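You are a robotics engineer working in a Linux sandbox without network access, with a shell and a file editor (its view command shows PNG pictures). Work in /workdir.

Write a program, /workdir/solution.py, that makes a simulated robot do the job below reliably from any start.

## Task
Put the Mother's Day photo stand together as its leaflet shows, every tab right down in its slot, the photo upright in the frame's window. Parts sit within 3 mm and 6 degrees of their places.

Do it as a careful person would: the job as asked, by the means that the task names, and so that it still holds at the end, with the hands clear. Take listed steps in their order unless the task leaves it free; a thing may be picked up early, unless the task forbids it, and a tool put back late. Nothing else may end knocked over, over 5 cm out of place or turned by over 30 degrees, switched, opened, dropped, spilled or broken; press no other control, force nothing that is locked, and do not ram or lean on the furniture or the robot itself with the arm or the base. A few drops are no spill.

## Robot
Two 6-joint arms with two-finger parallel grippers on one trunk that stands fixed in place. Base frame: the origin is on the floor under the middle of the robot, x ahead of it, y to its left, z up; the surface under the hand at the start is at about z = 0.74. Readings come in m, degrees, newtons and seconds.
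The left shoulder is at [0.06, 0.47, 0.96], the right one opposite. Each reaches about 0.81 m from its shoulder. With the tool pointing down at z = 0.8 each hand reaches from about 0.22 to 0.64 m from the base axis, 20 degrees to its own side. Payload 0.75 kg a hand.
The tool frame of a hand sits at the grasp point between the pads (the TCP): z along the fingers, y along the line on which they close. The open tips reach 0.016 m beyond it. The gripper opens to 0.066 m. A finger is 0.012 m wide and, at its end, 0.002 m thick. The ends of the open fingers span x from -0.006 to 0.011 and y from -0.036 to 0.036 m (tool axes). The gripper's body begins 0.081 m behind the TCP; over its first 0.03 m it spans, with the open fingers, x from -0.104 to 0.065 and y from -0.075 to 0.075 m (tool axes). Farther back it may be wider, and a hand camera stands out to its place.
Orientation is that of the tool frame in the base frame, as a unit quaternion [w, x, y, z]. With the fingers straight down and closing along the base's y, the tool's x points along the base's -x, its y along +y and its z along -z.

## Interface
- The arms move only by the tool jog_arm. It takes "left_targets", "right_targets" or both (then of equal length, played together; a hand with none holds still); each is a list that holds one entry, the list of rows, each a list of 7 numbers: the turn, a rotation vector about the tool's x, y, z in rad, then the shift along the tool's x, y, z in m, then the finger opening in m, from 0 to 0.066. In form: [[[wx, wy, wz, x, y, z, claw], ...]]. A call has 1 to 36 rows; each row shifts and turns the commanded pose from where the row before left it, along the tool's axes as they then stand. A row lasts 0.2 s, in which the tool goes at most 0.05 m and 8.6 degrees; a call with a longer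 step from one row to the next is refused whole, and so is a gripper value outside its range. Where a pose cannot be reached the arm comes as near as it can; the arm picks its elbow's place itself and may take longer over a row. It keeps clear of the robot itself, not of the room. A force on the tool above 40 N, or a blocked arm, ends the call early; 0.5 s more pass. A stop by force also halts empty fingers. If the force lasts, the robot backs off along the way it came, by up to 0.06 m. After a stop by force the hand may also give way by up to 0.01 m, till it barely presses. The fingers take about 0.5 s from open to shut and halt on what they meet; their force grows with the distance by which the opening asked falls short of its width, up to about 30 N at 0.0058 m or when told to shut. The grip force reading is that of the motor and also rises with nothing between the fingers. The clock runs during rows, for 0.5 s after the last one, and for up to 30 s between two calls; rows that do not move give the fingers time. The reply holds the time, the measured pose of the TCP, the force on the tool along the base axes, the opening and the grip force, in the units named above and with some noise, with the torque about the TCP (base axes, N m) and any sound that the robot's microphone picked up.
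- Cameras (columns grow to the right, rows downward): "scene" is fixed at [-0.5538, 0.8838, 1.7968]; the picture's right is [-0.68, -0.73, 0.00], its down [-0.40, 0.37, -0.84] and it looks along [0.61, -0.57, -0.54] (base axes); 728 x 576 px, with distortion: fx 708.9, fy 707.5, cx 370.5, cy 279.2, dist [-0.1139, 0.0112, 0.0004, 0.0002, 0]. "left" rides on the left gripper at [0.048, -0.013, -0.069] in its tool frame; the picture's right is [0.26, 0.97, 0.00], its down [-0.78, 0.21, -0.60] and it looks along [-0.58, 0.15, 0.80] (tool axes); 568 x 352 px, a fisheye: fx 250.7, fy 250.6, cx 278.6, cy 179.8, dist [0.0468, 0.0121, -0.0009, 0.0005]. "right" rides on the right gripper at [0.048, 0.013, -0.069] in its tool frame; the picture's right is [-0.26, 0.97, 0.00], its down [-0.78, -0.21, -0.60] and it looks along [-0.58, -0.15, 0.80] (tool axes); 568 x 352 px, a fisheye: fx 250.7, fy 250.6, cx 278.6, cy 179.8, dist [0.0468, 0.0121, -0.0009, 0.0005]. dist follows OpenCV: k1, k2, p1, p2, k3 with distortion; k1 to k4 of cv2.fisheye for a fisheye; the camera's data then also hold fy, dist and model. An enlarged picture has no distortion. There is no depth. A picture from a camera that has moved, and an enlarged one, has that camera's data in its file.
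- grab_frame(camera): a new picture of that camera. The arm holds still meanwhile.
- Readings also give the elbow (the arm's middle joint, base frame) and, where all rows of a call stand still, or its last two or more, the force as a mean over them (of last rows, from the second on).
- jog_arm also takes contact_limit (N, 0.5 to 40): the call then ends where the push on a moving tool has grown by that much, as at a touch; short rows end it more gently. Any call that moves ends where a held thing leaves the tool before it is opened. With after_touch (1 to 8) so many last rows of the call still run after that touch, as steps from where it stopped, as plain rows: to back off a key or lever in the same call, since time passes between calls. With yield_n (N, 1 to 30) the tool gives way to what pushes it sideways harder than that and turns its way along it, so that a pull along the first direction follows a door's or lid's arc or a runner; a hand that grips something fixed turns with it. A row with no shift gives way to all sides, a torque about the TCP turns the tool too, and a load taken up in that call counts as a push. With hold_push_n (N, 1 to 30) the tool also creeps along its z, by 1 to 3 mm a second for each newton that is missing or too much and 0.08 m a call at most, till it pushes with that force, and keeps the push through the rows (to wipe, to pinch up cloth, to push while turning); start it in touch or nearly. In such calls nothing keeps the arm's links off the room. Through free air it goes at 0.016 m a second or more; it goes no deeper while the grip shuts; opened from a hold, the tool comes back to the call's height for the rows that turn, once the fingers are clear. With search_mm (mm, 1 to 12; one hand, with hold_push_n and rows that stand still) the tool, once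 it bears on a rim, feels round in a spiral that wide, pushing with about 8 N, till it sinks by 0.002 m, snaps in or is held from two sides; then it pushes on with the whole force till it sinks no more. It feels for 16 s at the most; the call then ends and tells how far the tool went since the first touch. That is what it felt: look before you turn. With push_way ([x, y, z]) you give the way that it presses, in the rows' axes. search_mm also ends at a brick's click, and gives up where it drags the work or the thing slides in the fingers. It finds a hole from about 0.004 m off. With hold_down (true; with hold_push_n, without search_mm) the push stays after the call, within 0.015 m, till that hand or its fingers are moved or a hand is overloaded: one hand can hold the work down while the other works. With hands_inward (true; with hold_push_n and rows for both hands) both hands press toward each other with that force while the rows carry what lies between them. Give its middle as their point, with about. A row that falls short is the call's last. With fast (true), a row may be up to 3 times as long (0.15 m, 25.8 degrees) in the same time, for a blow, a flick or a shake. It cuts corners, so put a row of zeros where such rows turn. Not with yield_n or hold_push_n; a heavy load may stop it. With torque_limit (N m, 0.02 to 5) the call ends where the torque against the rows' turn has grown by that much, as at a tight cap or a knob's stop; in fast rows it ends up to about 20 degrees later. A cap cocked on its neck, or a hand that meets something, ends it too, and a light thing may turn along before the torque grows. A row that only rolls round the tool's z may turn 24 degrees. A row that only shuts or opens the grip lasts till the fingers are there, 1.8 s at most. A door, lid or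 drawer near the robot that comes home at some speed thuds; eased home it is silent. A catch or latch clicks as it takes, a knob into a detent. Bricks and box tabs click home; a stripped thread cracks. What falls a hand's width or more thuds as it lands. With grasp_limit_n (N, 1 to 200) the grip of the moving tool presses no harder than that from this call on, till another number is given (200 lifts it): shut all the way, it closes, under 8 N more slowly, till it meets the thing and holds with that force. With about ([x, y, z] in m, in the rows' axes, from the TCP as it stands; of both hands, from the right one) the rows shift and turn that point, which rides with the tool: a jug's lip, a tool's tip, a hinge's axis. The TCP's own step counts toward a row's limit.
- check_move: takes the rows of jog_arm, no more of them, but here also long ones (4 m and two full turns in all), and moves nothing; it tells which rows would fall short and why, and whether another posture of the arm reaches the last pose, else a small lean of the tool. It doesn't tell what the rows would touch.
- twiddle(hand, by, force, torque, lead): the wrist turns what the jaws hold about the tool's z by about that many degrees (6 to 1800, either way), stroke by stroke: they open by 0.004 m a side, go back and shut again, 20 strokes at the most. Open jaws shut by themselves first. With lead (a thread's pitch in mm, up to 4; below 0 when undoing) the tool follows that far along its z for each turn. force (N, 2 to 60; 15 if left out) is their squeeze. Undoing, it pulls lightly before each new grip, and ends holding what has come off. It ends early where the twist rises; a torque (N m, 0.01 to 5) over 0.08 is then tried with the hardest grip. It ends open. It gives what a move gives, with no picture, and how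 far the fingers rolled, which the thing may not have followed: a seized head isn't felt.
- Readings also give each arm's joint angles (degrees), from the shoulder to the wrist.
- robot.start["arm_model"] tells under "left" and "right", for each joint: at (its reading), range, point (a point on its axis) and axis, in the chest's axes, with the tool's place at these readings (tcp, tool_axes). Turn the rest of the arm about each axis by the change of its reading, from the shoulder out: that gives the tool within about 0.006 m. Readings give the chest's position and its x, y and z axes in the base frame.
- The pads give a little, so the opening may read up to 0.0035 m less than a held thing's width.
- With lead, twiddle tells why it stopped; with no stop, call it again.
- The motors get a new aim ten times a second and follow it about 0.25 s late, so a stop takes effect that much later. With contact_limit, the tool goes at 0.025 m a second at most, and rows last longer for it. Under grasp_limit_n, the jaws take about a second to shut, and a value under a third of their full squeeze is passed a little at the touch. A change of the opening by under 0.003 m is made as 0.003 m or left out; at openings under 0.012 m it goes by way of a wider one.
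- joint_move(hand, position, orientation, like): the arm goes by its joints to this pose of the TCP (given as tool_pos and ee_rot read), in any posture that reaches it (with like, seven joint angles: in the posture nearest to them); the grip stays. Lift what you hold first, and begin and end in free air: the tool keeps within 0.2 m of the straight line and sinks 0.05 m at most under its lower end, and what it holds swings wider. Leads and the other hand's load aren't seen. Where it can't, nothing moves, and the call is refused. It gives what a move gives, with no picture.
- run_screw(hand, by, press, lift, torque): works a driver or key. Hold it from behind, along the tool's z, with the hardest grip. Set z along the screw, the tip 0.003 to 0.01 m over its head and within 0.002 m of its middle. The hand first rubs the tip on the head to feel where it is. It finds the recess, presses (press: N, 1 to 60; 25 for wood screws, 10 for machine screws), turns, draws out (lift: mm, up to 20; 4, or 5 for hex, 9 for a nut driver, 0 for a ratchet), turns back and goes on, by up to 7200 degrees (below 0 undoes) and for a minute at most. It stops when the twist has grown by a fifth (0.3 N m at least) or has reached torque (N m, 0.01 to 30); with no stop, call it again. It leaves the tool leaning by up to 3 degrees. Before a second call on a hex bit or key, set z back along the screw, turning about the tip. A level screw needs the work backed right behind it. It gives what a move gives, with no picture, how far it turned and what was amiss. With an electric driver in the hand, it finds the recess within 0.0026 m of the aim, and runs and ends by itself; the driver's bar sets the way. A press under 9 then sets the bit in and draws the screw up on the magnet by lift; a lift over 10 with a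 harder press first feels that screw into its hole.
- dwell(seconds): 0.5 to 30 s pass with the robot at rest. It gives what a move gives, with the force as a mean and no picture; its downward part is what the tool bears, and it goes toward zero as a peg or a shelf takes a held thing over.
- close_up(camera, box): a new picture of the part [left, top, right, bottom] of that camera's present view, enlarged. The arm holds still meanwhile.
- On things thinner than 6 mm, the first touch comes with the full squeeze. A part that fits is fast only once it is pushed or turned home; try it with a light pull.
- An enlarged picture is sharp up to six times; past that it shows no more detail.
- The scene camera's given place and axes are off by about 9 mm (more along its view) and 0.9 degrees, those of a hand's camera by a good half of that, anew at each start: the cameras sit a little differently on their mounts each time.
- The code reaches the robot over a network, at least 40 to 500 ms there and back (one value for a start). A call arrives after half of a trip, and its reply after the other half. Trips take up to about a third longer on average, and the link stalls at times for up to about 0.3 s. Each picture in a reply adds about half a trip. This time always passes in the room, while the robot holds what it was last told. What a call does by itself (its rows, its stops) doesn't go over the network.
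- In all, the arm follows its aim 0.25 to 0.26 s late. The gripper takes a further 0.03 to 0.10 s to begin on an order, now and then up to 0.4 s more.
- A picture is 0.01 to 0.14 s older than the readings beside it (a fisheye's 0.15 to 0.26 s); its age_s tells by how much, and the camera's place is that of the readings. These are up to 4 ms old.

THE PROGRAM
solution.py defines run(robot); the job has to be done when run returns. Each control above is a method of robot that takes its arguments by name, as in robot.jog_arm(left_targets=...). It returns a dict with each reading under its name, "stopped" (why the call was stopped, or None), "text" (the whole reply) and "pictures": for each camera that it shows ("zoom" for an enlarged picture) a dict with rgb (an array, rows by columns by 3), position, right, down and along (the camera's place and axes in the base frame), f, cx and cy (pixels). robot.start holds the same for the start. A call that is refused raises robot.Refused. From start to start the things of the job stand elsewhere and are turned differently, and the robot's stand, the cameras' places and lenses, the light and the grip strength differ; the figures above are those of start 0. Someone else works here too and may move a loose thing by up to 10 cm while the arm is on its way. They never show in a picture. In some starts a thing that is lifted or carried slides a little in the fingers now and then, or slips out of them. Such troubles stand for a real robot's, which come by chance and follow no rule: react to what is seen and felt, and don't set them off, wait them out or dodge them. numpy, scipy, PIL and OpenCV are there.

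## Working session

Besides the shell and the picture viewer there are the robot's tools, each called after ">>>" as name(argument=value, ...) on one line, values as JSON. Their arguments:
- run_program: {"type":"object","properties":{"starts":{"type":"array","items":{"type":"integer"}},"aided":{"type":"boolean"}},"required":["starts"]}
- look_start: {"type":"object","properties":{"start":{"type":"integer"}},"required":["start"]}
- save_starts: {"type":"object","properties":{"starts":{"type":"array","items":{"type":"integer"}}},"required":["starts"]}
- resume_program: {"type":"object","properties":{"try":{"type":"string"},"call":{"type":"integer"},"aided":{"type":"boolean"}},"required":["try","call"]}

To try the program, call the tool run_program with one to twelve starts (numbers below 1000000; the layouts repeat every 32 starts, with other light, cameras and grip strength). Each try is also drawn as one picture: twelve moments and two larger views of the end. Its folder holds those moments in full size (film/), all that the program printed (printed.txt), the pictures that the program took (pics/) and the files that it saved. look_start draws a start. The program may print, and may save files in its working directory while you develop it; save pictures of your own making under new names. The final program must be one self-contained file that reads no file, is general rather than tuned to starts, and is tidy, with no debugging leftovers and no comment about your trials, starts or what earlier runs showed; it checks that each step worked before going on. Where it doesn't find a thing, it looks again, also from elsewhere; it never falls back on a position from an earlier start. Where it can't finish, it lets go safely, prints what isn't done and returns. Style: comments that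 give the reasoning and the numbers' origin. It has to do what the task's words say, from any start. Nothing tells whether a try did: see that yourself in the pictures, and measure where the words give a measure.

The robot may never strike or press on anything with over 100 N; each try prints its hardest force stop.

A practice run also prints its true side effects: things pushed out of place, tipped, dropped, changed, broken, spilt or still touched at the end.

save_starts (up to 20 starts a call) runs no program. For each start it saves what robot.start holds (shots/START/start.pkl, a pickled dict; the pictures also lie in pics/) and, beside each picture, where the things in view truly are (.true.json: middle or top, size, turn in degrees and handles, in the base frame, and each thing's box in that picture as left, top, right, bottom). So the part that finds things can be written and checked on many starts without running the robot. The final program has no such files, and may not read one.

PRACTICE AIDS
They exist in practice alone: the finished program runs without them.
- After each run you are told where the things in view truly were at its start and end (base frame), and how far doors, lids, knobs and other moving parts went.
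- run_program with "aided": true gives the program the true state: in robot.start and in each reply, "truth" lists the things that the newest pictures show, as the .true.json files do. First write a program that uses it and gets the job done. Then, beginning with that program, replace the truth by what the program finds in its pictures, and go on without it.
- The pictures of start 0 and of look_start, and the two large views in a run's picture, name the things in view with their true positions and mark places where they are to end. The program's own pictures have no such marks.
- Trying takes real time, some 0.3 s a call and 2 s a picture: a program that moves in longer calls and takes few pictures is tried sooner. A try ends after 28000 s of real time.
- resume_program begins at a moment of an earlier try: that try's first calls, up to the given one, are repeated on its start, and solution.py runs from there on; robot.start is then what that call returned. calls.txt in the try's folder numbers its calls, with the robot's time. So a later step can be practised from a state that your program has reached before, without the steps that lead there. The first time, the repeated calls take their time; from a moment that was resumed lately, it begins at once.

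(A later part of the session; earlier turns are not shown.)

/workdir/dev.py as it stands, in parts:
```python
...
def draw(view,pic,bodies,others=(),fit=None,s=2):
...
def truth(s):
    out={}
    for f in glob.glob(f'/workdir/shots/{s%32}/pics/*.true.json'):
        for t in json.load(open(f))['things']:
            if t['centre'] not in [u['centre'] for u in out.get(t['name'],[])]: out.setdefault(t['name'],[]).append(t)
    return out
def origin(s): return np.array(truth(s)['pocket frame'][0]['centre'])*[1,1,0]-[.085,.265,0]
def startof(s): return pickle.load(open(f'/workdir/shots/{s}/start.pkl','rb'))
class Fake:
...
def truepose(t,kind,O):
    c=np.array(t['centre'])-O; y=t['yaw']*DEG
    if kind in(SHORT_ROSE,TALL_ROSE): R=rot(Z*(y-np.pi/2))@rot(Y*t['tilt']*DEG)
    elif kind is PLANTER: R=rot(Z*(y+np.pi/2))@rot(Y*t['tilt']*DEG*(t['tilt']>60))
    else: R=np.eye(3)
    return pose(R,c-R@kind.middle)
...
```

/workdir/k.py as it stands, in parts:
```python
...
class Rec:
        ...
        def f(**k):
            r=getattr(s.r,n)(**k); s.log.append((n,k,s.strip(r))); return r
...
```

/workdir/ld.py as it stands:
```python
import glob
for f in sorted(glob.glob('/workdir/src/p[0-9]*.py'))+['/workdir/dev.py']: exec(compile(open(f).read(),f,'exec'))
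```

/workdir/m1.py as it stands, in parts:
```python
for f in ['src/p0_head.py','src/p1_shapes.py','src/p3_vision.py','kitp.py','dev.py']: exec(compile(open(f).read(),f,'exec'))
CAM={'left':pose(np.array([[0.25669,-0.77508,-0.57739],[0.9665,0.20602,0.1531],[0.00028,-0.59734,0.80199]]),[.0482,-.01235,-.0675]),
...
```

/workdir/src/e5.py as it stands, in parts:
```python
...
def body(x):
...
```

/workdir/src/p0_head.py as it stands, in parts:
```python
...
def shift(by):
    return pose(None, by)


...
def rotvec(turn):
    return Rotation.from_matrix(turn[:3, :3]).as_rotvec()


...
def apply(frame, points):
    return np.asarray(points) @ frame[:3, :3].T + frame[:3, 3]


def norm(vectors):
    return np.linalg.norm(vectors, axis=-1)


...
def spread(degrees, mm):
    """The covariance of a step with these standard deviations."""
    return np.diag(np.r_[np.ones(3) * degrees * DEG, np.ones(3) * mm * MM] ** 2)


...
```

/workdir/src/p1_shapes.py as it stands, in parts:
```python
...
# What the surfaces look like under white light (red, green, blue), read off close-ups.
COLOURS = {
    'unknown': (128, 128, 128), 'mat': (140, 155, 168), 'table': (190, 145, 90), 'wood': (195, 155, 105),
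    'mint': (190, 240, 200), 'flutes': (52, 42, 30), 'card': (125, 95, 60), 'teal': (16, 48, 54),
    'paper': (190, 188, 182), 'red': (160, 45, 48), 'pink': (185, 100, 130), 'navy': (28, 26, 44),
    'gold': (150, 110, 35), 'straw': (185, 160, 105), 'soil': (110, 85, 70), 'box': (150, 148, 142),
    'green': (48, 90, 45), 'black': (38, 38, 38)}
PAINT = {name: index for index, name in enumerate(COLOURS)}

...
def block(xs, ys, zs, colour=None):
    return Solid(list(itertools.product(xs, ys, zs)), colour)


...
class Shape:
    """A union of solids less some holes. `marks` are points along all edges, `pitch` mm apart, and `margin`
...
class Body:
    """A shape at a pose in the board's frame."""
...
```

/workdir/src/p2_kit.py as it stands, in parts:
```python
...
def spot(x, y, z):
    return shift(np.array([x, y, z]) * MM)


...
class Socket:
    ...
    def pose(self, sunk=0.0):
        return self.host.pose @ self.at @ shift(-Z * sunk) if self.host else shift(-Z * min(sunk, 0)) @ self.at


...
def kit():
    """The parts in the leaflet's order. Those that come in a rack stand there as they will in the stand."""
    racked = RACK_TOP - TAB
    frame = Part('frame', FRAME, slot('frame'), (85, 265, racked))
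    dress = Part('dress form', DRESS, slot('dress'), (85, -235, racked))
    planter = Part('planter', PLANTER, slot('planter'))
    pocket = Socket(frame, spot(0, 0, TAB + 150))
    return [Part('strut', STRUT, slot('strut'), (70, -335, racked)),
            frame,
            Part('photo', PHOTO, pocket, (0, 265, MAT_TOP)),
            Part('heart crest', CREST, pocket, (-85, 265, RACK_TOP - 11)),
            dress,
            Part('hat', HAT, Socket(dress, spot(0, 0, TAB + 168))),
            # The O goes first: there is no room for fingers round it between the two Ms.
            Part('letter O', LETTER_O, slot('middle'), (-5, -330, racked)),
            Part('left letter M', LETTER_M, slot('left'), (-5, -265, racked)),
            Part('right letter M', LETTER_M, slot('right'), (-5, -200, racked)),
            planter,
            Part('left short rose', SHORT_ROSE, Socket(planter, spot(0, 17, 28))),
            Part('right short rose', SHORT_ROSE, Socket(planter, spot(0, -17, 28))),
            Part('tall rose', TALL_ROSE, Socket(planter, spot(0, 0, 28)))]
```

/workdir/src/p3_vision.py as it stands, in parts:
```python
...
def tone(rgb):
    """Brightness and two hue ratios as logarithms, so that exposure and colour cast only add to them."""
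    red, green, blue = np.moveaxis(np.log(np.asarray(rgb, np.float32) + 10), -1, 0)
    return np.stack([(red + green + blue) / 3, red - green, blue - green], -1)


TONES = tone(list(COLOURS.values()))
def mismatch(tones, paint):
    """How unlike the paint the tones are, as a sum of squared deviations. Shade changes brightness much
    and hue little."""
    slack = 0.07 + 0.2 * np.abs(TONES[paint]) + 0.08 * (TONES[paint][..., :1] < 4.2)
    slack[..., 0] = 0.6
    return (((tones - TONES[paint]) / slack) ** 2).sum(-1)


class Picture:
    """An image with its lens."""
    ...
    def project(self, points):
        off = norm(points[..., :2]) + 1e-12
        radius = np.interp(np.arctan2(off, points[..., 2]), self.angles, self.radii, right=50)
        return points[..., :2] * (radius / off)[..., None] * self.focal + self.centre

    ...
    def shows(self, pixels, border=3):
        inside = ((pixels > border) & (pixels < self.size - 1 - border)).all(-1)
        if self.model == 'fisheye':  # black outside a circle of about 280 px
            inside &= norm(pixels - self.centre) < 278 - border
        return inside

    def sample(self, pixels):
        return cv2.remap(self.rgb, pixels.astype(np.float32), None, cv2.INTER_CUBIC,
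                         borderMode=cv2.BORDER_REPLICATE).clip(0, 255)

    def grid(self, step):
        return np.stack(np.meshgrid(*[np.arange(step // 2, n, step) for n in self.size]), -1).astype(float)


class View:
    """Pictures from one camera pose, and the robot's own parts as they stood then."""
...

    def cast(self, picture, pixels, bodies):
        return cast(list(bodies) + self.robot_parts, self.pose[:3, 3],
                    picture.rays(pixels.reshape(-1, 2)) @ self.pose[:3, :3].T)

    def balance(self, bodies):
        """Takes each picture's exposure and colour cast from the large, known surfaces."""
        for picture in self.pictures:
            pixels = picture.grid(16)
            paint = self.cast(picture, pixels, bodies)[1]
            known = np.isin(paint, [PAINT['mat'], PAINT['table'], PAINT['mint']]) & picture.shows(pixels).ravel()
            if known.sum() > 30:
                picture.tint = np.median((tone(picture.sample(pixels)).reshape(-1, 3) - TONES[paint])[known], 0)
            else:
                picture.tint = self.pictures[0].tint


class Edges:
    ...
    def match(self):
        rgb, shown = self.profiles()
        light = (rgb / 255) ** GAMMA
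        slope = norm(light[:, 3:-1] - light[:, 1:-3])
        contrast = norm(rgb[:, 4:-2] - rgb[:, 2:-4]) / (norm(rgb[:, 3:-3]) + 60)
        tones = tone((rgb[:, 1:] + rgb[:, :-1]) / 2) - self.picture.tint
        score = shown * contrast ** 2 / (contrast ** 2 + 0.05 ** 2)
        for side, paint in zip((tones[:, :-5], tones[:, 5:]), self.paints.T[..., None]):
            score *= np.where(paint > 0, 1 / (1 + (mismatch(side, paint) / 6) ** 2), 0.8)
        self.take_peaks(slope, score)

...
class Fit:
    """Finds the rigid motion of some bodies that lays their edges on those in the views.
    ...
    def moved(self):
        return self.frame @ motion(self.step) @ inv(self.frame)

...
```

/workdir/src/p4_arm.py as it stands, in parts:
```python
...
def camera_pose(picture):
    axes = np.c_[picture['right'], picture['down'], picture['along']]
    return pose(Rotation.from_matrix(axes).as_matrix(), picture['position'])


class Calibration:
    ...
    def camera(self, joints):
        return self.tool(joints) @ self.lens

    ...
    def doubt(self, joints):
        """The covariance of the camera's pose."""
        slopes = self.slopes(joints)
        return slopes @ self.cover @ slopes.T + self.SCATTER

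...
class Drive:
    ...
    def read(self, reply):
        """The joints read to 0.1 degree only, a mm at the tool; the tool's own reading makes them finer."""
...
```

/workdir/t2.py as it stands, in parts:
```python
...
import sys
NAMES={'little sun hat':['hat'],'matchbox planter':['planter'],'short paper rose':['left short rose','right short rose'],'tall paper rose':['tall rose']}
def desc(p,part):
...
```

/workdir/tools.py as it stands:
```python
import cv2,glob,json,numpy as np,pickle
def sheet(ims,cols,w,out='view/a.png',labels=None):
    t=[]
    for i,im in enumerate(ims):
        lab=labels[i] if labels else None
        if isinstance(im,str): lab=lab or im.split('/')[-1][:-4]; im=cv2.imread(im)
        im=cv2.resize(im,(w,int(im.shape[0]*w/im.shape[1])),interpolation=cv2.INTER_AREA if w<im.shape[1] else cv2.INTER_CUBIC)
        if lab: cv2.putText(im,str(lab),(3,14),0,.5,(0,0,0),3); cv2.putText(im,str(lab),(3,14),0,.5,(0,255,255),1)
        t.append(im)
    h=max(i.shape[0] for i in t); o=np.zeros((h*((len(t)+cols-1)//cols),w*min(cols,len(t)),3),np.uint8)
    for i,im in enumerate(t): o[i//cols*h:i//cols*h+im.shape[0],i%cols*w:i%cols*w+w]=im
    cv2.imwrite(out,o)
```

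```bash
cd /workdir && cat >> src/p3_vision.py <<'E'

class Evidence:
    """For each pixel of a picture, how much better each paint explains it than the known bodies do."""

    def __init__(self, view, picture, bodies):
        self.view, self.picture, self.maps = view, picture, {}
        pixels = picture.grid(4)
        depth, paint = (found.reshape(pixels.shape[:2]) for found in view.cast(picture, pixels, bodies)[:2])
        self.depth = np.where(picture.shows(pixels), depth, 0)
        self.tones = tone(cv2.GaussianBlur(picture.rgb, None, 0.6)) - picture.tint
        self.known = np.full(self.tones.shape[:2], 99, np.float32)
        for index in np.unique(paint):  # near a border, the paint of either side will do
            near = cv2.resize(cv2.dilate(np.uint8(paint == index), np.ones((3, 3))), tuple(picture.size)) > 0
            self.known[near] = np.minimum(self.known[near], mismatch(self.tones[near], index) if index else -1)

    def odds(self, paint):
        """Logarithmic, and bounded both ways, so that no few pixels decide."""
        if paint not in self.maps:
            likely = np.exp(-mismatch(self.tones, paint) / 2) + 0.02
            self.maps[paint] = np.log(likely / (np.exp(-self.known / 2) + 0.02)) * (self.known >= 0) * bool(paint)
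        return self.maps[paint]

    def score(self, shape, poses):
        """The mean odds over the shape's skin, for each of its poses."""
        points, normals, paints = (column[::len(column) // 130 + 1] for column in shape.skin)
        seen = inv(self.view.pose) @ poses
        turns = seen[:, :3, :3].transpose(0, 2, 1)
        points = points @ turns + seen[:, None, :3, 3]
        far = norm(points)
        column, row = (self.picture.project(points) + 0.5).clip(0, self.picture.size - 4).astype(int).transpose(2, 0, 1)
        weight = -((normals @ turns * points).sum(-1) / far).clip(None, 0)
        weight *= far < self.depth[row // 4, column // 4] * 1.03
        return sum((self.odds(paint)[row[:, paints == paint], column[:, paints == paint]]
                    * weight[:, paints == paint]).sum(1) for paint in set(paints)) * 4 / len(paints)


def lattice(xs, ys, z, yaws):
    """Level poses at all pairings of these places (mm) and turns (degrees)."""
    turns = np.array([pose(rot(Z * yaw * DEG)) for yaw in yaws])
    return (np.array([spot(x, y, z) for x in xs for y in ys])[:, None] @ turns).reshape(-1, 4, 4)


def level_spread(degrees, mm):
    """The covariance of a step for something that stays flat on the table."""
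    return spread(np.array([0.01, 0.01, degrees]), np.array([mm, mm, 0.01]))


def find_board(view, parts):
    """The board's pose in the robot's frame, from the scene camera, or None."""
    table = [Body('table', ROOM[0].shape, shift(X * 0.5))]
    view.balance(table)
    evidence = Evidence(view, view.pictures[0], table)
    poses = lattice(range(320, 650, 15), range(-255, 260, 15), 0, range(-24, 25, 6))
    bodies = BOARD + [part for part in parts if part.known]
    scores = sum(evidence.score(body.shape, poses @ body.pose) for body in bodies
                 if body.name in ('base', 'mat', 'frame'))
    guess = poses[scores.argmax()]
    view = View(view.pictures, inv(guess) @ view.pose,
                [Body(body.name, body.shape, inv(guess) @ body.pose) for body in view.robot_parts])
    view.balance(bodies + ROOM)
    fit = Fit([view], bodies, ROOM, spot(0, 0, MAT_TOP), spread(np.array([1, 1, 3]), 12), spacing=4)
    return guess @ fit.moved if fit.share > 0.5 else None
E
cat > t3.py <<'E'
exec(open('ld.py').read())
for s in range(32):
    r=Fake(s); O=origin(s); a=[Arm(r,h,np.eye(4)) for h in('left','right')]; j=r.start['pictures']['scene']; t0=time.time()
    v=View([Picture(j)],camera_pose(j),a[0].bodies()+a[1].bodies()+[Body('deck',DECK,np.eye(4))])
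    B=find_board(v,kit())
    print(s,None if B is None else ((apply(B,Z*.749)-O-Z*.749)/MM,rotvec(B)/DEG),v.pictures[0].tint,round(time.time()-t0,1))
E
OMP_NUM_THREADS=1 python3 t3.py
```

```text
0 (array([ -6.39, -14.42,  -2.42]), array([-0.  , -0.25, -0.96])) [ 0.13 -0.02 -0.01] 0.7
1 None [ 0.22 -0.22  0.33] 0.6
2 None [ 0.18 -0.04  0.08] 0.6
3 (array([32.12,  7.68, 10.82]), array([-0.05, -0.94,  0.54])) [ 0.02 -0.01  0.05] 0.6
4 (array([-14.63, -14.96,   9.78]), array([-0.89,  0.48,  0.13])) [ 0.17 -0.06  0.14] 0.6
5 None [ 0.04 -0.19  0.28] 0.6
6 (array([14.94, 11.25,  7.83]), array([ 0.  , -0.27,  0.54])) [ 0.11 -0.09  0.1 ] 0.6
7 None [ 0.19 -0.09  0.12] 0.6
8 (array([-21.82,  -3.98,  -8.11]), array([-0.47,  0.46, -0.68])) [ 0.28 -0.07  0.1 ] 0.6
9 None [ 0.1  -0.19  0.29] 0.6
10 (array([42.23, -6.63, 18.93]), array([-0.98, -0.81,  1.09])) [ 0.11 -0.06  0.12] 0.6
11 None [ 0.11 -0.11  0.18] 0.6
12 (array([12.31,  7.98,  5.64]), array([ 0.2 , -0.61, -0.38])) [-0.06 -0.01 -0.01] 0.6
13 None [ 0.17 -0.2   0.25] 0.6
14 None [ 0.15 -0.22  0.31] 0.5
15 None [ 0.28 -0.13  0.19] 0.6
16 None [-0.07 -0.18  0.23] 0.6
17 (array([6.97, 0.63, 6.55]), array([-0.61, -0.26,  0.36])) [ 0.1  -0.04  0.03] 0.6
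18 None [ 0.2  -0.15  0.24] 0.6
19 (array([35.96, -4.31,  6.08]), array([-0.54, -0.74,  0.46])) [ 0.16 -0.09  0.07] 0.6
20 (array([  0.6 , -35.13,   3.25]), array([-1.38, -0.16, -0.06])) [ 0.15 -0.04  0.18] 0.6
21 None [ 0.13 -0.07  0.23] 0.6
22 (array([ 10.6 , -13.03,  -2.49]), array([-0.33, -0.48, -0.06])) [ 0.3  -0.08  0.07] 0.6
23 (array([-8.13, 14.01, -4.32]), array([ 0.5 , -0.05, -0.07])) [ 0.13 -0.08  0.1 ] 0.6
24 (array([ -3.9 , -14.78,  -7.32]), array([ 0.01, -0.37, -0.48])) [ 0.16 -0.06  0.03] 0.6
25 (array([ 11.21, -16.23,  21.73]), array([-1.  ,  0.23,  0.67])) [ 0.15 -0.06  0.05] 0.6
26 None [ 0.28 -0.12  0.07] 0.6
27 None [-0.   -0.15  0.25] 0.6
28 None [ 0.15 -0.37  0.36] 0.6
29 None [ 0.15 -0.21  0.28] 0.6
30 (array([-12.33, -12.81,   0.82]), array([-0.2 ,  0.37, -0.21])) [ 0.16 -0.01  0.02] 0.7
31 None [ 0.06 -0.23  0.28] 0.6
```

```bash
cd /workdir && cat >> dev.py <<'E'
NAMES={'little sun hat':['hat'],'matchbox planter':['planter'],'short paper rose':['left short rose','right short rose'],'tall paper rose':['tall rose']}
def truekit(s):
    P=kit(); by={p.name:p for p in P}; t=truth(s)
    for n,l in NAMES.items():
        for m,u in zip(l,t[n]): by[m].put(truepose(u,by[m].kind,origin(s)))
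    return P
def paint_tones(v,pic,bodies,step=2):
    px=pic.grid(step); paint=v.cast(pic,px,bodies)[1].reshape(px.shape[:2])*pic.shows(px); T=tone(pic.sample(px)); out={}
    for n,i in PAINT.items():
        m=cv2.erode(np.uint8(paint==i),np.ones((3,3)))>0
        if i and m.sum()>5: out[n]=T[m]
    return out
E
cat > t4.py <<'E'
exec(open('ld.py').read())
A=[]
for s in range(32):
    r=Fake(s); O=origin(s); a=[Arm(r,h,shift(O)) for h in('left','right')]; j=r.start['pictures']['scene']; P=truekit(s)
    v=View([Picture(j)],shift(-O)@camera_pose(j),a[0].bodies()+a[1].bodies()+[Body('deck',DECK,shift(-O)),Body('l',Shape(block((140,400),(-330,330),(740,1010),'unknown'),pitch=500),np.eye(4))]); B=BOARD+[p for p in P if p.known]
    v.balance(B+ROOM); f=Fit([v],B,ROOM,v.pose,spread(.8,8),spacing=4); v.pose=inv(f.moved)@v.pose
    t=paint_tones(v,v.pictures[0],BOARD+P+ROOM); A.append(t); m=np.median(t['mat'],0)
    print(s,round(f.share,2),m,*[np.median(t[k],0)-m for k in('table','mint','teal') if k in t])
E
OMP_NUM_THREADS=1 python3 t4.py
```

```text
0 0.9 [ 5.17 -0.03 -0.04] [ 0.    0.27 -0.4 ] [ 0.25 -0.1  -0.17] [-1.37 -0.48  0.02]
1 0.88 [ 5.31 -0.08  0.05] [-0.01  0.24 -0.36] [ 0.14 -0.06 -0.14] [-1.39 -0.45  0.02]
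2 0.93 [ 5.31 -0.05  0.03] [-0.16  0.27 -0.39] [ 0.21 -0.05 -0.12] [-1.38 -0.4   0.  ]
3 0.89 [ 5.15 -0.03  0.01] [-0.1   0.26 -0.38] [ 0.2  -0.1  -0.17] [-1.51 -0.46  0.01]
4 0.94 [ 5.11 -0.09  0.08] [ 0.2   0.27 -0.37] [ 0.26 -0.12 -0.19] [-1.16 -0.44  0.01]
5 0.91 [ 5.16 -0.08  0.02] [-0.06  0.26 -0.37] [ 0.2  -0.08 -0.15] [-1.42 -0.42  0.02]
6 0.87 [ 5.18 -0.11  0.05] [-0.05  0.27 -0.39] [ 0.17 -0.1  -0.18] [-1.43 -0.48  0.01]
7 0.91 [ 5.19 -0.04  0.01] [ 0.02  0.26 -0.38] [ 0.26 -0.1  -0.17] [-1.28 -0.41  0.01]
8 0.87 [ 5.28 -0.04  0.01] [ 0.01  0.23 -0.36] [ 0.2  -0.05 -0.12] [-1.34 -0.41  0.02]
9 0.94 [ 5.22 -0.09  0.03] [-0.05  0.26 -0.37] [ 0.18 -0.1  -0.17] [-1.4  -0.45  0.02]
10 0.84 [ 5.11 -0.07  0.06] [ 0.08  0.25 -0.37] [ 0.14 -0.1  -0.17] [-1.29 -0.43  0.02]
11 0.91 [ 5.21 -0.06  0.02] [-0.07  0.27 -0.39] [ 0.2  -0.1  -0.18] [-1.4  -0.47  0.02]
12 0.92 [ 5.03 -0.03 -0.04] [-0.02  0.27 -0.4 ] [ 0.23 -0.11 -0.18] [-1.43 -0.48  0.01]
13 0.92 [ 5.3  -0.07 -0.01] [-0.15  0.27 -0.4 ] [ 0.18 -0.07 -0.14] [-1.35 -0.42  0.01]
14 0.86 [ 5.16 -0.12  0.07] [-0.04  0.26 -0.37] [ 0.32 -0.04 -0.12] [-1.14 -0.34  0.02]
15 0.89 [ 5.32 -0.05  0.02] [-0.06  0.24 -0.36] [ 0.15 -0.05 -0.13] [-1.38 -0.36  0.02]
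16 0.91 [ 5.1  -0.08  0.  ] [-0.15  0.28 -0.41] [ 0.2  -0.12 -0.2 ] [-1.45 -0.48  0.  ]
17 0.93 [ 5.19 -0.06 -0.02] [-0.03  0.27 -0.39] [ 0.22 -0.08 -0.15] [-1.37 -0.47  0.02]
18 0.92 [ 5.29 -0.05 -0.01] [-0.    0.24 -0.36] [ 0.19 -0.06 -0.13] [-1.33 -0.39  0.01]
19 0.88 [ 5.16 -0.1   0.03] [ 0.09  0.26 -0.38] [ 0.29 -0.09 -0.16] [-1.27 -0.45  0.01]
20 0.91 [ 5.23 -0.05  0.14] [-0.02  0.25 -0.38] [ 0.21 -0.09 -0.16] [-1.33 -0.42  0.02]
21 0.92 [ 5.23  0.04 -0.02] [-0.07  0.26 -0.37] [ 0.17 -0.08 -0.15] [-1.38 -0.43  0.  ]
22 0.89 [ 5.36 -0.05 -0.02] [-0.07  0.23 -0.35] [ 0.19  0.02 -0.03] [-1.4  -0.39  0.02]
23 0.92 [ 5.24 -0.08  0.04] [-0.09  0.25 -0.38] [ 0.18 -0.04 -0.11] [-1.43 -0.45  0.02]
24 0.88 [ 5.19 -0.08 -0.  ] [ 0.04  0.25 -0.38] [ 0.18 -0.11 -0.18] [-1.38 -0.47  0.01]
25 0.9 [ 5.21 -0.07  0.01] [ 0.02  0.26 -0.39] [ 0.16 -0.12 -0.19] [-1.34 -0.41  0.01]
26 0.76 [ 5.26 -0.03 -0.06] [ 0.03  0.22 -0.36] [ 0.22 -0.06 -0.12] [-1.32 -0.35  0.  ]
27 0.92 [ 5.1  -0.05  0.  ] [-0.06  0.28 -0.4 ] [ 0.18 -0.12 -0.2 ] [-1.37 -0.44  0.01]
28 0.75 [ 5.22 -0.23  0.11] [-0.05  0.26 -0.38] [ 0.18 -0.1  -0.18] [-1.42 -0.48  0.02]
29 0.91 [ 5.23 -0.07  0.02] [-0.05  0.27 -0.38] [ 0.2  -0.09 -0.17] [-1.45 -0.48  0.02]
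30 0.92 [ 5.27 -0.01 -0.03] [-0.11  0.25 -0.38] [ 0.22 -0.06 -0.11] [-1.42 -0.39  0.01]
31 0.91 [ 5.14 -0.09  0.03] [-0.04  0.27 -0.39] [ 0.19 -0.12 -0.19] [-1.44 -0.47  0.01]
```

```bash
cd /workdir && cat >> t4.py <<'E'
def table(A):
    for k in PAINT:
        d=[(t[k]-np.median(t['mat'],0)) for t in A if k in t and 'mat' in t]
        if len(d)>2:
            med=np.array([np.median(x,0) for x in d]); al=np.vstack([x[np.linspace(0,len(x)-1,50).astype(int)] for x in d]); m=np.median(med,0)
            print(f'{k:7}',len(d),m,'between',1.48*np.median(abs(med-m),0),'p10',np.percentile(al,10,0)-m,'p90',np.percentile(al,90,0)-m)
table(A); A=[]; sh=[]
for s in range(32):
    r=Fake(s); O=origin(s); a=[Arm(r,h,shift(O)) for h in('left','right')]; P=truekit(s)
    for x in a:
        j=r.start['pictures'][x.side]
        v=View([Picture(j)],shift(-O)@camera_pose(j),x.bodies()[:4]+a[x is a[0]].bodies()+[Body('deck',DECK,shift(-O)),Body('l',Shape(block((140,400),(-330,330),(740,1010),'unknown'),pitch=500),np.eye(4))]); B=BOARD+[p for p in P if p.known]
        v.balance(B+ROOM); f=Fit([v],B,ROOM,v.pose,spread(3,7)); v.pose=inv(f.moved)@v.pose; sh.append(round(f.share,2))
        for b in v.robot_parts[:4]: b.put(inv(f.moved)@b.pose)
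        if f.share>.6: A.append(paint_tones(v,v.pictures[0],BOARD+P+ROOM))
print(np.array(sh)); table(A); m=np.array([np.median(t['mat'],0) for t in A]); print(m.mean(0),m.std(0))
E
sed -i 's/^    print(s,round(f.share,2),m.*//' t4.py; OMP_NUM_THREADS=1 python3 t4.py
```

```text
mat     32 [0. 0. 0.] between [0. 0. 0.] p10 [-0.23 -0.01 -0.01] p90 [0.14 0.01 0.01]
table   32 [-0.05  0.26 -0.38] between [0.06 0.01 0.01] p10 [-0.29 -0.07 -0.05] p90 [0.15 0.03 0.09]
wood    32 [-0.14  0.24 -0.33] between [0.08 0.01 0.02] p10 [-0.56 -0.05 -0.1 ] p90 [0.22 0.05 0.05]
mint    32 [ 0.2  -0.09 -0.16] between [0.03 0.03 0.03] p10 [-0.06 -0.03 -0.03] p90 [0.07 0.05 0.05]
flutes  20 [-0.43  0.23 -0.32] between [0.3  0.01 0.01] p10 [-0.68 -0.05 -0.03] p90 [0.22 0.03 0.05]
card    29 [-0.78  0.28 -0.39] between [0.07 0.01 0.01] p10 [-0.18 -0.02 -0.04] p90 [0.11 0.03 0.04]
teal    32 [-1.38 -0.44  0.01] between [0.06 0.04 0.  ] p10 [-0.35 -0.07 -0.03] p90 [0.28 0.13 0.03]
red     26 [-0.83  0.9  -0.06] between [0.17 0.09 0.02] p10 [-0.19 -0.15 -0.05] p90 [0.38 0.21 0.05]
pink    12 [-0.66  0.57  0.11] between [0.51 0.03 0.01] p10 [-0.68 -0.1  -0.04] p90 [0.62 0.14 0.03]
navy    25 [-1.16  0.18  0.04] between [0.15 0.06 0.08] p10 [-0.21 -0.1  -0.1 ] p90 [0.18 0.06 0.14]
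gold    26 [-0.83  0.32 -0.75] between [0.12 0.01 0.08] p10 [-0.31 -0.04 -0.23] p90 [0.25 0.04 0.13]
straw   25 [-0.12  0.19 -0.34] between [0.09 0.01 0.02] p10 [-0.35 -0.02 -0.04] p90 [0.15 0.02 0.04]
soil    18 [-0.74  0.26 -0.19] between [0.12 0.01 0.01] p10 [-0.3  -0.02 -0.02] p90 [0.1  0.02 0.03]
box     8 [-0.29  0.09 -0.08] between [0.07 0.02 0.02] p10 [-0.12 -0.02 -0.04] p90 [0.46 0.05 0.02]
[0.88 0.9  0.63 0.94 0.88 0.81 0.82 0.89 0.89 0.89 0.93 0.94 0.85 0.86 0.86 0.82 0.86 0.82 0.85 0.81 0.78 0.91 0.78 0.9  0.82 0.92 0.81 0.9  0.68 0.88 0.85 0.87 0.83
 0.88 0.85 0.89 0.72 0.65 0.92 0.9  0.86 0.89 0.85 0.93 0.72 0.86 0.82 0.84 0.82 0.83 0.61 0.69 0.87 0.89 0.8  0.71 0.9  0.86 0.91 0.85 0.87 0.89 0.46 0.88]
mat     63 [0. 0. 0.] between [0. 0. 0.] p10 [-0.36 -0.01 -0.02] p90 [0.14 0.01 0.01]
table   63 [-0.05  0.26 -0.38] between [0.15 0.04 0.05] p10 [-0.31 -0.11 -0.05] p90 [0.19 0.03 0.12]
wood    63 [-0.2   0.25 -0.35] between [0.14 0.02 0.02] p10 [-0.61 -0.05 -0.08] p90 [0.26 0.05 0.07]
mint    62 [ 0.25 -0.03 -0.1 ] between [0.07 0.06 0.05] p10 [-0.19 -0.08 -0.07] p90 [0.13 0.09 0.06]
flutes  60 [-0.95  0.18 -0.31] between [0.61 0.07 0.02] p10 [-0.37 -0.11 -0.05] p90 [0.86 0.06 0.08]
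card    32 [-0.73  0.29 -0.38] between [0.16 0.01 0.01] p10 [-0.39 -0.03 -0.07] p90 [0.19 0.04 0.04]
teal    36 [-1.33 -0.43  0.01] between [0.08 0.05 0.01] p10 [-0.28 -0.07 -0.07] p90 [0.49 0.21 0.02]
red     46 [-0.72  0.95 -0.05] between [0.21 0.16 0.04] p10 [-0.33 -0.25 -0.06] p90 [0.27 0.17 0.05]
pink    43 [-0.2   0.54  0.11] between [0.27 0.04 0.01] p10 [-0.74 -0.14 -0.03] p90 [0.26 0.09 0.02]
navy    30 [-1.28  0.14  0.18] between [0.07 0.03 0.03] p10 [-0.09 -0.05 -0.07] p90 [0.13 0.05 0.07]
gold    42 [-0.79  0.33 -0.81] between [0.11 0.01 0.05] p10 [-0.36 -0.04 -0.16] p90 [0.33 0.04 0.14]
straw   43 [-0.1   0.19 -0.34] between [0.16 0.01 0.03] p10 [-0.38 -0.03 -0.04] p90 [0.18 0.02 0.04]
soil    41 [-0.69  0.26 -0.19] between [0.12 0.01 0.01] p10 [-0.3  -0.02 -0.03] p90 [0.14 0.02 0.02]
box     16 [-0.57  0.1  -0.08] between [0.19 0.05 0.01] p10 [-0.19 -0.04 -0.04] p90 [0.78 0.08 0.04]
[ 5.21 -0.07  0.02] [0.11 0.04 0.04]
```

```bash
cd /workdir && python3 - <<'E'
exec(open('ld.py').read())
print(abs(cv2.imread(glob.glob('shots/0/pics/*scene.png')[0])[...,::-1].astype(int)-startof(0)['pictures']['scene']['rgb']).mean())
m=np.array([5.15,-.07,.02])
for k,d in dict(mat=(0,0,0),table=(-.05,.26,-.38),wood=(-.25,.25,-.35),mint=(.2,-.07,-.14),flutes=(-1,.19,-.31),card=(-.73,.29,-.38),teal=(-1.33,-.42,.01),red=(-.75,.92,-.05),pink=(-.35,.54,.11),navy=(-1.35,.14,.18),gold=(-.75,.33,-.81),straw=(-.15,.19,-.34),soil=(-.72,.26,-.19),box=(-.35,.1,-.08)).items():
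    b,u,v=m+d; g=b-(u+v)/3; print(f"'{k}': {tuple((np.exp([g+u,g,g+v])-10).round().astype(int).tolist())}",end=', ')
E
```

```text
0.0
'mat': (153, 165, 169), 'table': (200, 164, 111), 'wood': (159, 131, 91), 'mint': (190, 220, 194), 'flutes': (66, 57, 40), 'card': (98, 77, 51), 'teal': (23, 43, 45), 'red': (135, 52, 50), 'pink': (149, 89, 103), 'navy': (34, 31, 40), 'gold': (116, 87, 34), 'straw': (169, 149, 105), 'soil': (91, 73, 60), 'box': (116, 113, 106), 
```

```bash
cd /workdir && python3 - <<'E'
import re
s=open('src/p1_shapes.py').read()
a=s.index("COLOURS = {"); b=s.index("PAINT =")
s=s[:a]+'''COLOURS = {
    'unknown': (128, 128, 128), 'mat': (153, 165, 169), 'table': (200, 164, 111), 'wood': (159, 131, 91),
    'mint': (190, 220, 194), 'flutes': (66, 57, 40), 'card': (98, 77, 51), 'teal': (23, 43, 45),
    'red': (135, 52, 50), 'pink': (149, 89, 103), 'navy': (34, 31, 40), 'gold': (116, 87, 34),
    'straw': (169, 149, 105), 'soil': (91, 73, 60), 'box': (116, 113, 106), 'paper': (190, 186, 174),
    'green': (52, 78, 42)}
'''+s[b:]
open('src/p1_shapes.py','w').write(s)
s=open('src/p3_vision.py').read()
s=s.replace("slack = 0.07 + 0.2 * np.abs(TONES[paint]) + 0.08 * (TONES[paint][..., :1] < 4.2)","slack = 0.045 + 0.13 * np.abs(TONES[paint]) + 0.04 * (TONES[paint][..., :1] < 4.3)")
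s=s.replace("(mismatch(side, paint) / 6)","(mismatch(side, paint) / 10)")
a=s.index("def find_board")
s=s[:a]+'''def find_board(view, parts):
    """The scene camera's view as it stands in the board's frame, or None. The board is found by its colours
    first, and then by its edges."""
    bodies = BOARD + [part for part in parts if part.known]
    poses = lattice(range(320, 650, 15), range(-255, 260, 15), 0, range(-24, 25, 6))
    for _ in range(3):  # each round knows the colour cast better
        evidence = Evidence(view, view.pictures[0], [Body('table', ROOM[0].shape, shift(X * 0.5))])
        guess = poses[sum(evidence.score(body.shape, poses @ body.pose) for body in bodies
                          if body.name in ('base', 'mat', 'frame')).argmax()]
        seen = view.moved(inv(guess))
        seen.balance(bodies + ROOM)
        fit = Fit([seen], bodies, ROOM, spot(0, 0, MAT_TOP), spread(np.array([1, 1, 3]), 12), spacing=4)
        if fit.share > 0.6:
            return seen.moved(inv(fit.moved))
    return None


def find_leaflet(view, bodies):
    """The leaflet as an obstacle. If its edges aren't found, it is taken to fill all the place behind the mat."""
    poses = lattice(range(120, 280, 10), range(-200, 201, 10), TABLE_TOP, range(-16, 17, 4))
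    leaflet = Body('leaflet', LEAFLET, poses[Evidence(view, view.pictures[0], bodies).score(LEAFLET, poses).argmax()])
    fit = Fit([view], [leaflet], bodies, leaflet.pose, level_spread(5, 20), spacing=4)
    if fit.share > 0.6:
        return [Body('leaflet', LEAFLET, fit.moved @ leaflet.pose)]
    return [Body('leaflet', LEAFLET, spot(135, y, TABLE_TOP)) for y in (-120, 120)]
'''
s=s.replace('''    def cast(self, picture, pixels, bodies):''','''    def moved(self, by):
        return View(self.pictures, by @ self.pose,
                    [Body(body.name, body.shape, by @ body.pose) for body in self.robot_parts])

    def cast(self, picture, pixels, bodies):''')
s=s.replace("[PAINT['mat'], PAINT['table'], PAINT['mint']]","[PAINT['mat'], PAINT['table']]")
open('src/p3_vision.py','w').write(s)
E
cat > t3.py <<'E'
exec(open('ld.py').read())
ims=[]
for s in range(32):
    r=Fake(s); O=origin(s); a=[Arm(r,h,np.eye(4)) for h in('left','right')]; j=r.start['pictures']['scene']; t0=time.time(); P=kit()
    v=View([Picture(j)],camera_pose(j),a[0].bodies()+a[1].bodies()+[Body('deck',DECK,np.eye(4))])
    w=find_board(v,P)
    if w is None: print(s,None); continue
    B=v.pose@inv(w.pose); B=pose(rot(rotvec(B)*Z),apply(B,Z*.749)*(1,1,0)); K=BOARD+[p for p in P if p.known]
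    L=find_leaflet(w,K+ROOM); l=truth(s).get('photo stand leaflet'); out=[]
    if s<6: ims.append(draw(w,w.pictures[0],L,K+ROOM))
    a=[Arm(r,h,B) for h in('left','right')]
    for x in a:
        u=View([Picture(r.start['pictures'][x.side])],x.true.camera(x.joints),x.bodies()[:4]+a[x is a[0]].bodies()+[Body('deck',DECK,inv(B))]); u.balance(K+ROOM+L)
        f=Fit([u],K,ROOM+L,u.pose,x.true.doubt(x.joints)); out+=[round(f.share,2),f.count]
    print(s,(B[:2,3]-O[:2])/MM,len(L),L[0].pose[:2,3]/MM,(rotvec(L[0].pose)[2]/DEG).round(),l and ((l[0]['centre']-O)[:2]*1000,l[0]['yaw']+90),*out,round(time.time()-t0,1))
sheet(ims,3,640)
E
OMP_NUM_THREADS=1 python3 t3.py
```

```text
0 [ -6.43 -14.38] 1 [143.46 -37.75] -10.0 None 0.84 390 0.86 601 1.3
1 [ 14.67 -14.88] 1 [192.89 -13.7 ] 5.0 None 0.66 354 0.92 573 1.2
2 [3.54 1.5 ] 1 [192.13  65.07] 3.0 (array([274.,  70.]), 3.0) 0.88 448 0.82 602 1.2
3 [31.9   8.05] 2 [ 135. -120.] 0.0 None 0.78 322 0.84 646 1.1
4 [-14.62 -14.96] 2 [ 135. -120.] 0.0 None 0.85 535 0.8 629 1.2
5 [ 17.68 -18.86] 2 [ 135. -120.] 0.0 (array([268.,  -1.]), -4.0) 0.87 344 0.86 686 1.3
6 [14.76 11.42] 1 [184.22  43.63] -7.0 (array([272.,  33.]), -7.0) 0.86 631 0.86 491 1.2
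7 [ 0.15 -4.7 ] 1 [185.86 -32.43] -9.0 None 0.87 605 0.77 534 1.2
8 [-22.72  -3.16] 1 [174.83 -25.25] -2.0 (array([257., -26.]), -2.0) 0.88 489 0.83 573 1.2
9 [-12.03 -10.64] 1 [173.38  49.7 ] -3.0 None 0.85 375 0.86 496 1.3
10 [41.92 -6.12] 1 [185.49 -63.76] 1.0 (array([273., -63.]), 0.0) 0.71 600 0.54 524 1.3
11 [2.55 0.89] 2 [ 135. -120.] 0.0 (array([271., -98.]), 5.0) 0.74 441 0.87 591 1.2
12 [12.28  8.01] 2 [ 135. -120.] 0.0 None 0.77 359 0.88 509 1.2
13 [ 4.33 12.58] 2 [ 135. -120.] 0.0 (array([265.,  21.]), -1.0) 0.76 486 0.82 661 1.2
14 [ 3.3  -8.34] 1 [184.89  21.21] -4.0 (array([286.,  16.]), -1.0) 0.7 454 0.88 673 1.1
15 [ -5.61 -10.99] 2 [ 135. -120.] 0.0 (array([265.,  78.]), 5.0) 0.82 390 0.77 619 1.2
16 [12.68 13.69] 1 [176.99  35.37] 4.0 None 0.82 279 0.88 503 1.3
17 [6.97 0.64] 1 [191.74  32.88] -2.0 None 0.84 341 0.89 517 1.3
18 [ 13.03 -11.54] 2 [ 135. -120.] 0.0 None 0.71 483 0.45 556 1.4
19 [35.72 -4.11] 1 [173.32 -73.68] 6.0 None 0.91 432 0.91 334 1.2
20 [  0.57 -35.07] 1 [180.53  30.32] -7.0 (array([275.,  16.]), -7.0) 0.84 414 0.87 563 1.3
21 [-4.06  3.92] 2 [ 135. -120.] 0.0 (array([248.,  64.]), 0.0) 0.84 396 0.91 441 1.4
22 [ 10.39 -12.69] 2 [ 135. -120.] 0.0 None 0.73 317 0.81 613 1.2
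23 [-8.93 14.82] 1 [173.74  47.53] -4.0 (array([265.,  40.]), -4.0) 0.79 566 0.82 400 1.2
24 [ -3.88 -14.8 ] 2 [ 135. -120.] 0.0 None 0.76 316 0.69 380 1.2
25 [ 11.16 -16.06] 1 [188.67 -68.24] -10.0 (array([281., -87.]), -10.0) 0.65 423 0.69 534 1.2
26 [-22.67 -10.14] 1 [196.32 -69.76] -1.0 (array([279., -68.]), -1.0) 0.87 587 0.86 597 1.1
27 [0.7  3.24] 2 [ 135. -120.] 0.0 None 0.77 408 0.64 624 1.3
28 [-12.82 -24.32] 2 [ 135. -120.] 0.0 None 0.79 340 0.78 580 1.2
29 [-13.81   7.39] 2 [ 135. -120.] 0.0 None 0.86 336 0.81 636 1.3
30 [-12.41 -12.74] 1 [190.28  14.81] 11.0 None 0.86 385 0.89 634 1.2
31 [-15.87   9.89] 1 [191.34 -20.98] 1.0 None 0.51 245 0.87 641 1.3
```

```bash
cd /workdir && ls && wc -l src/*.py
```

```text
b1.py
b2.py
boot.py
dev.py
fing.pkl
k.py
kitp.py
ld.py
m1.py
m10.py
m11.py
m12.py
m13.py
m14.py
m15.py
m2.py
m3.py
m4.py
m5.py
m6.py
m7.py
m8.py
m9.py
p.pkl
pics
poses.pkl
poses2.pkl
poses3.pkl
runs
shots
solution.py
src
start0
stitch.py
sysid.pkl
t1.py
t2.py
t3.py
t4.py
tools.py
view
   18 src/e1.py
   24 src/e2.py
   18 src/e3.py
   32 src/e4.py
   22 src/e5.py
   65 src/exp2.py
   20 src/exp_lib.py
   24 src/kin0.py
   78 src/p0_head.py
  171 src/p1_shapes.py
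  199 src/p2_kit.py
  374 src/p3_vision.py
  300 src/p4_arm.py
  121 src/p5_plan.py
 1466 total
```

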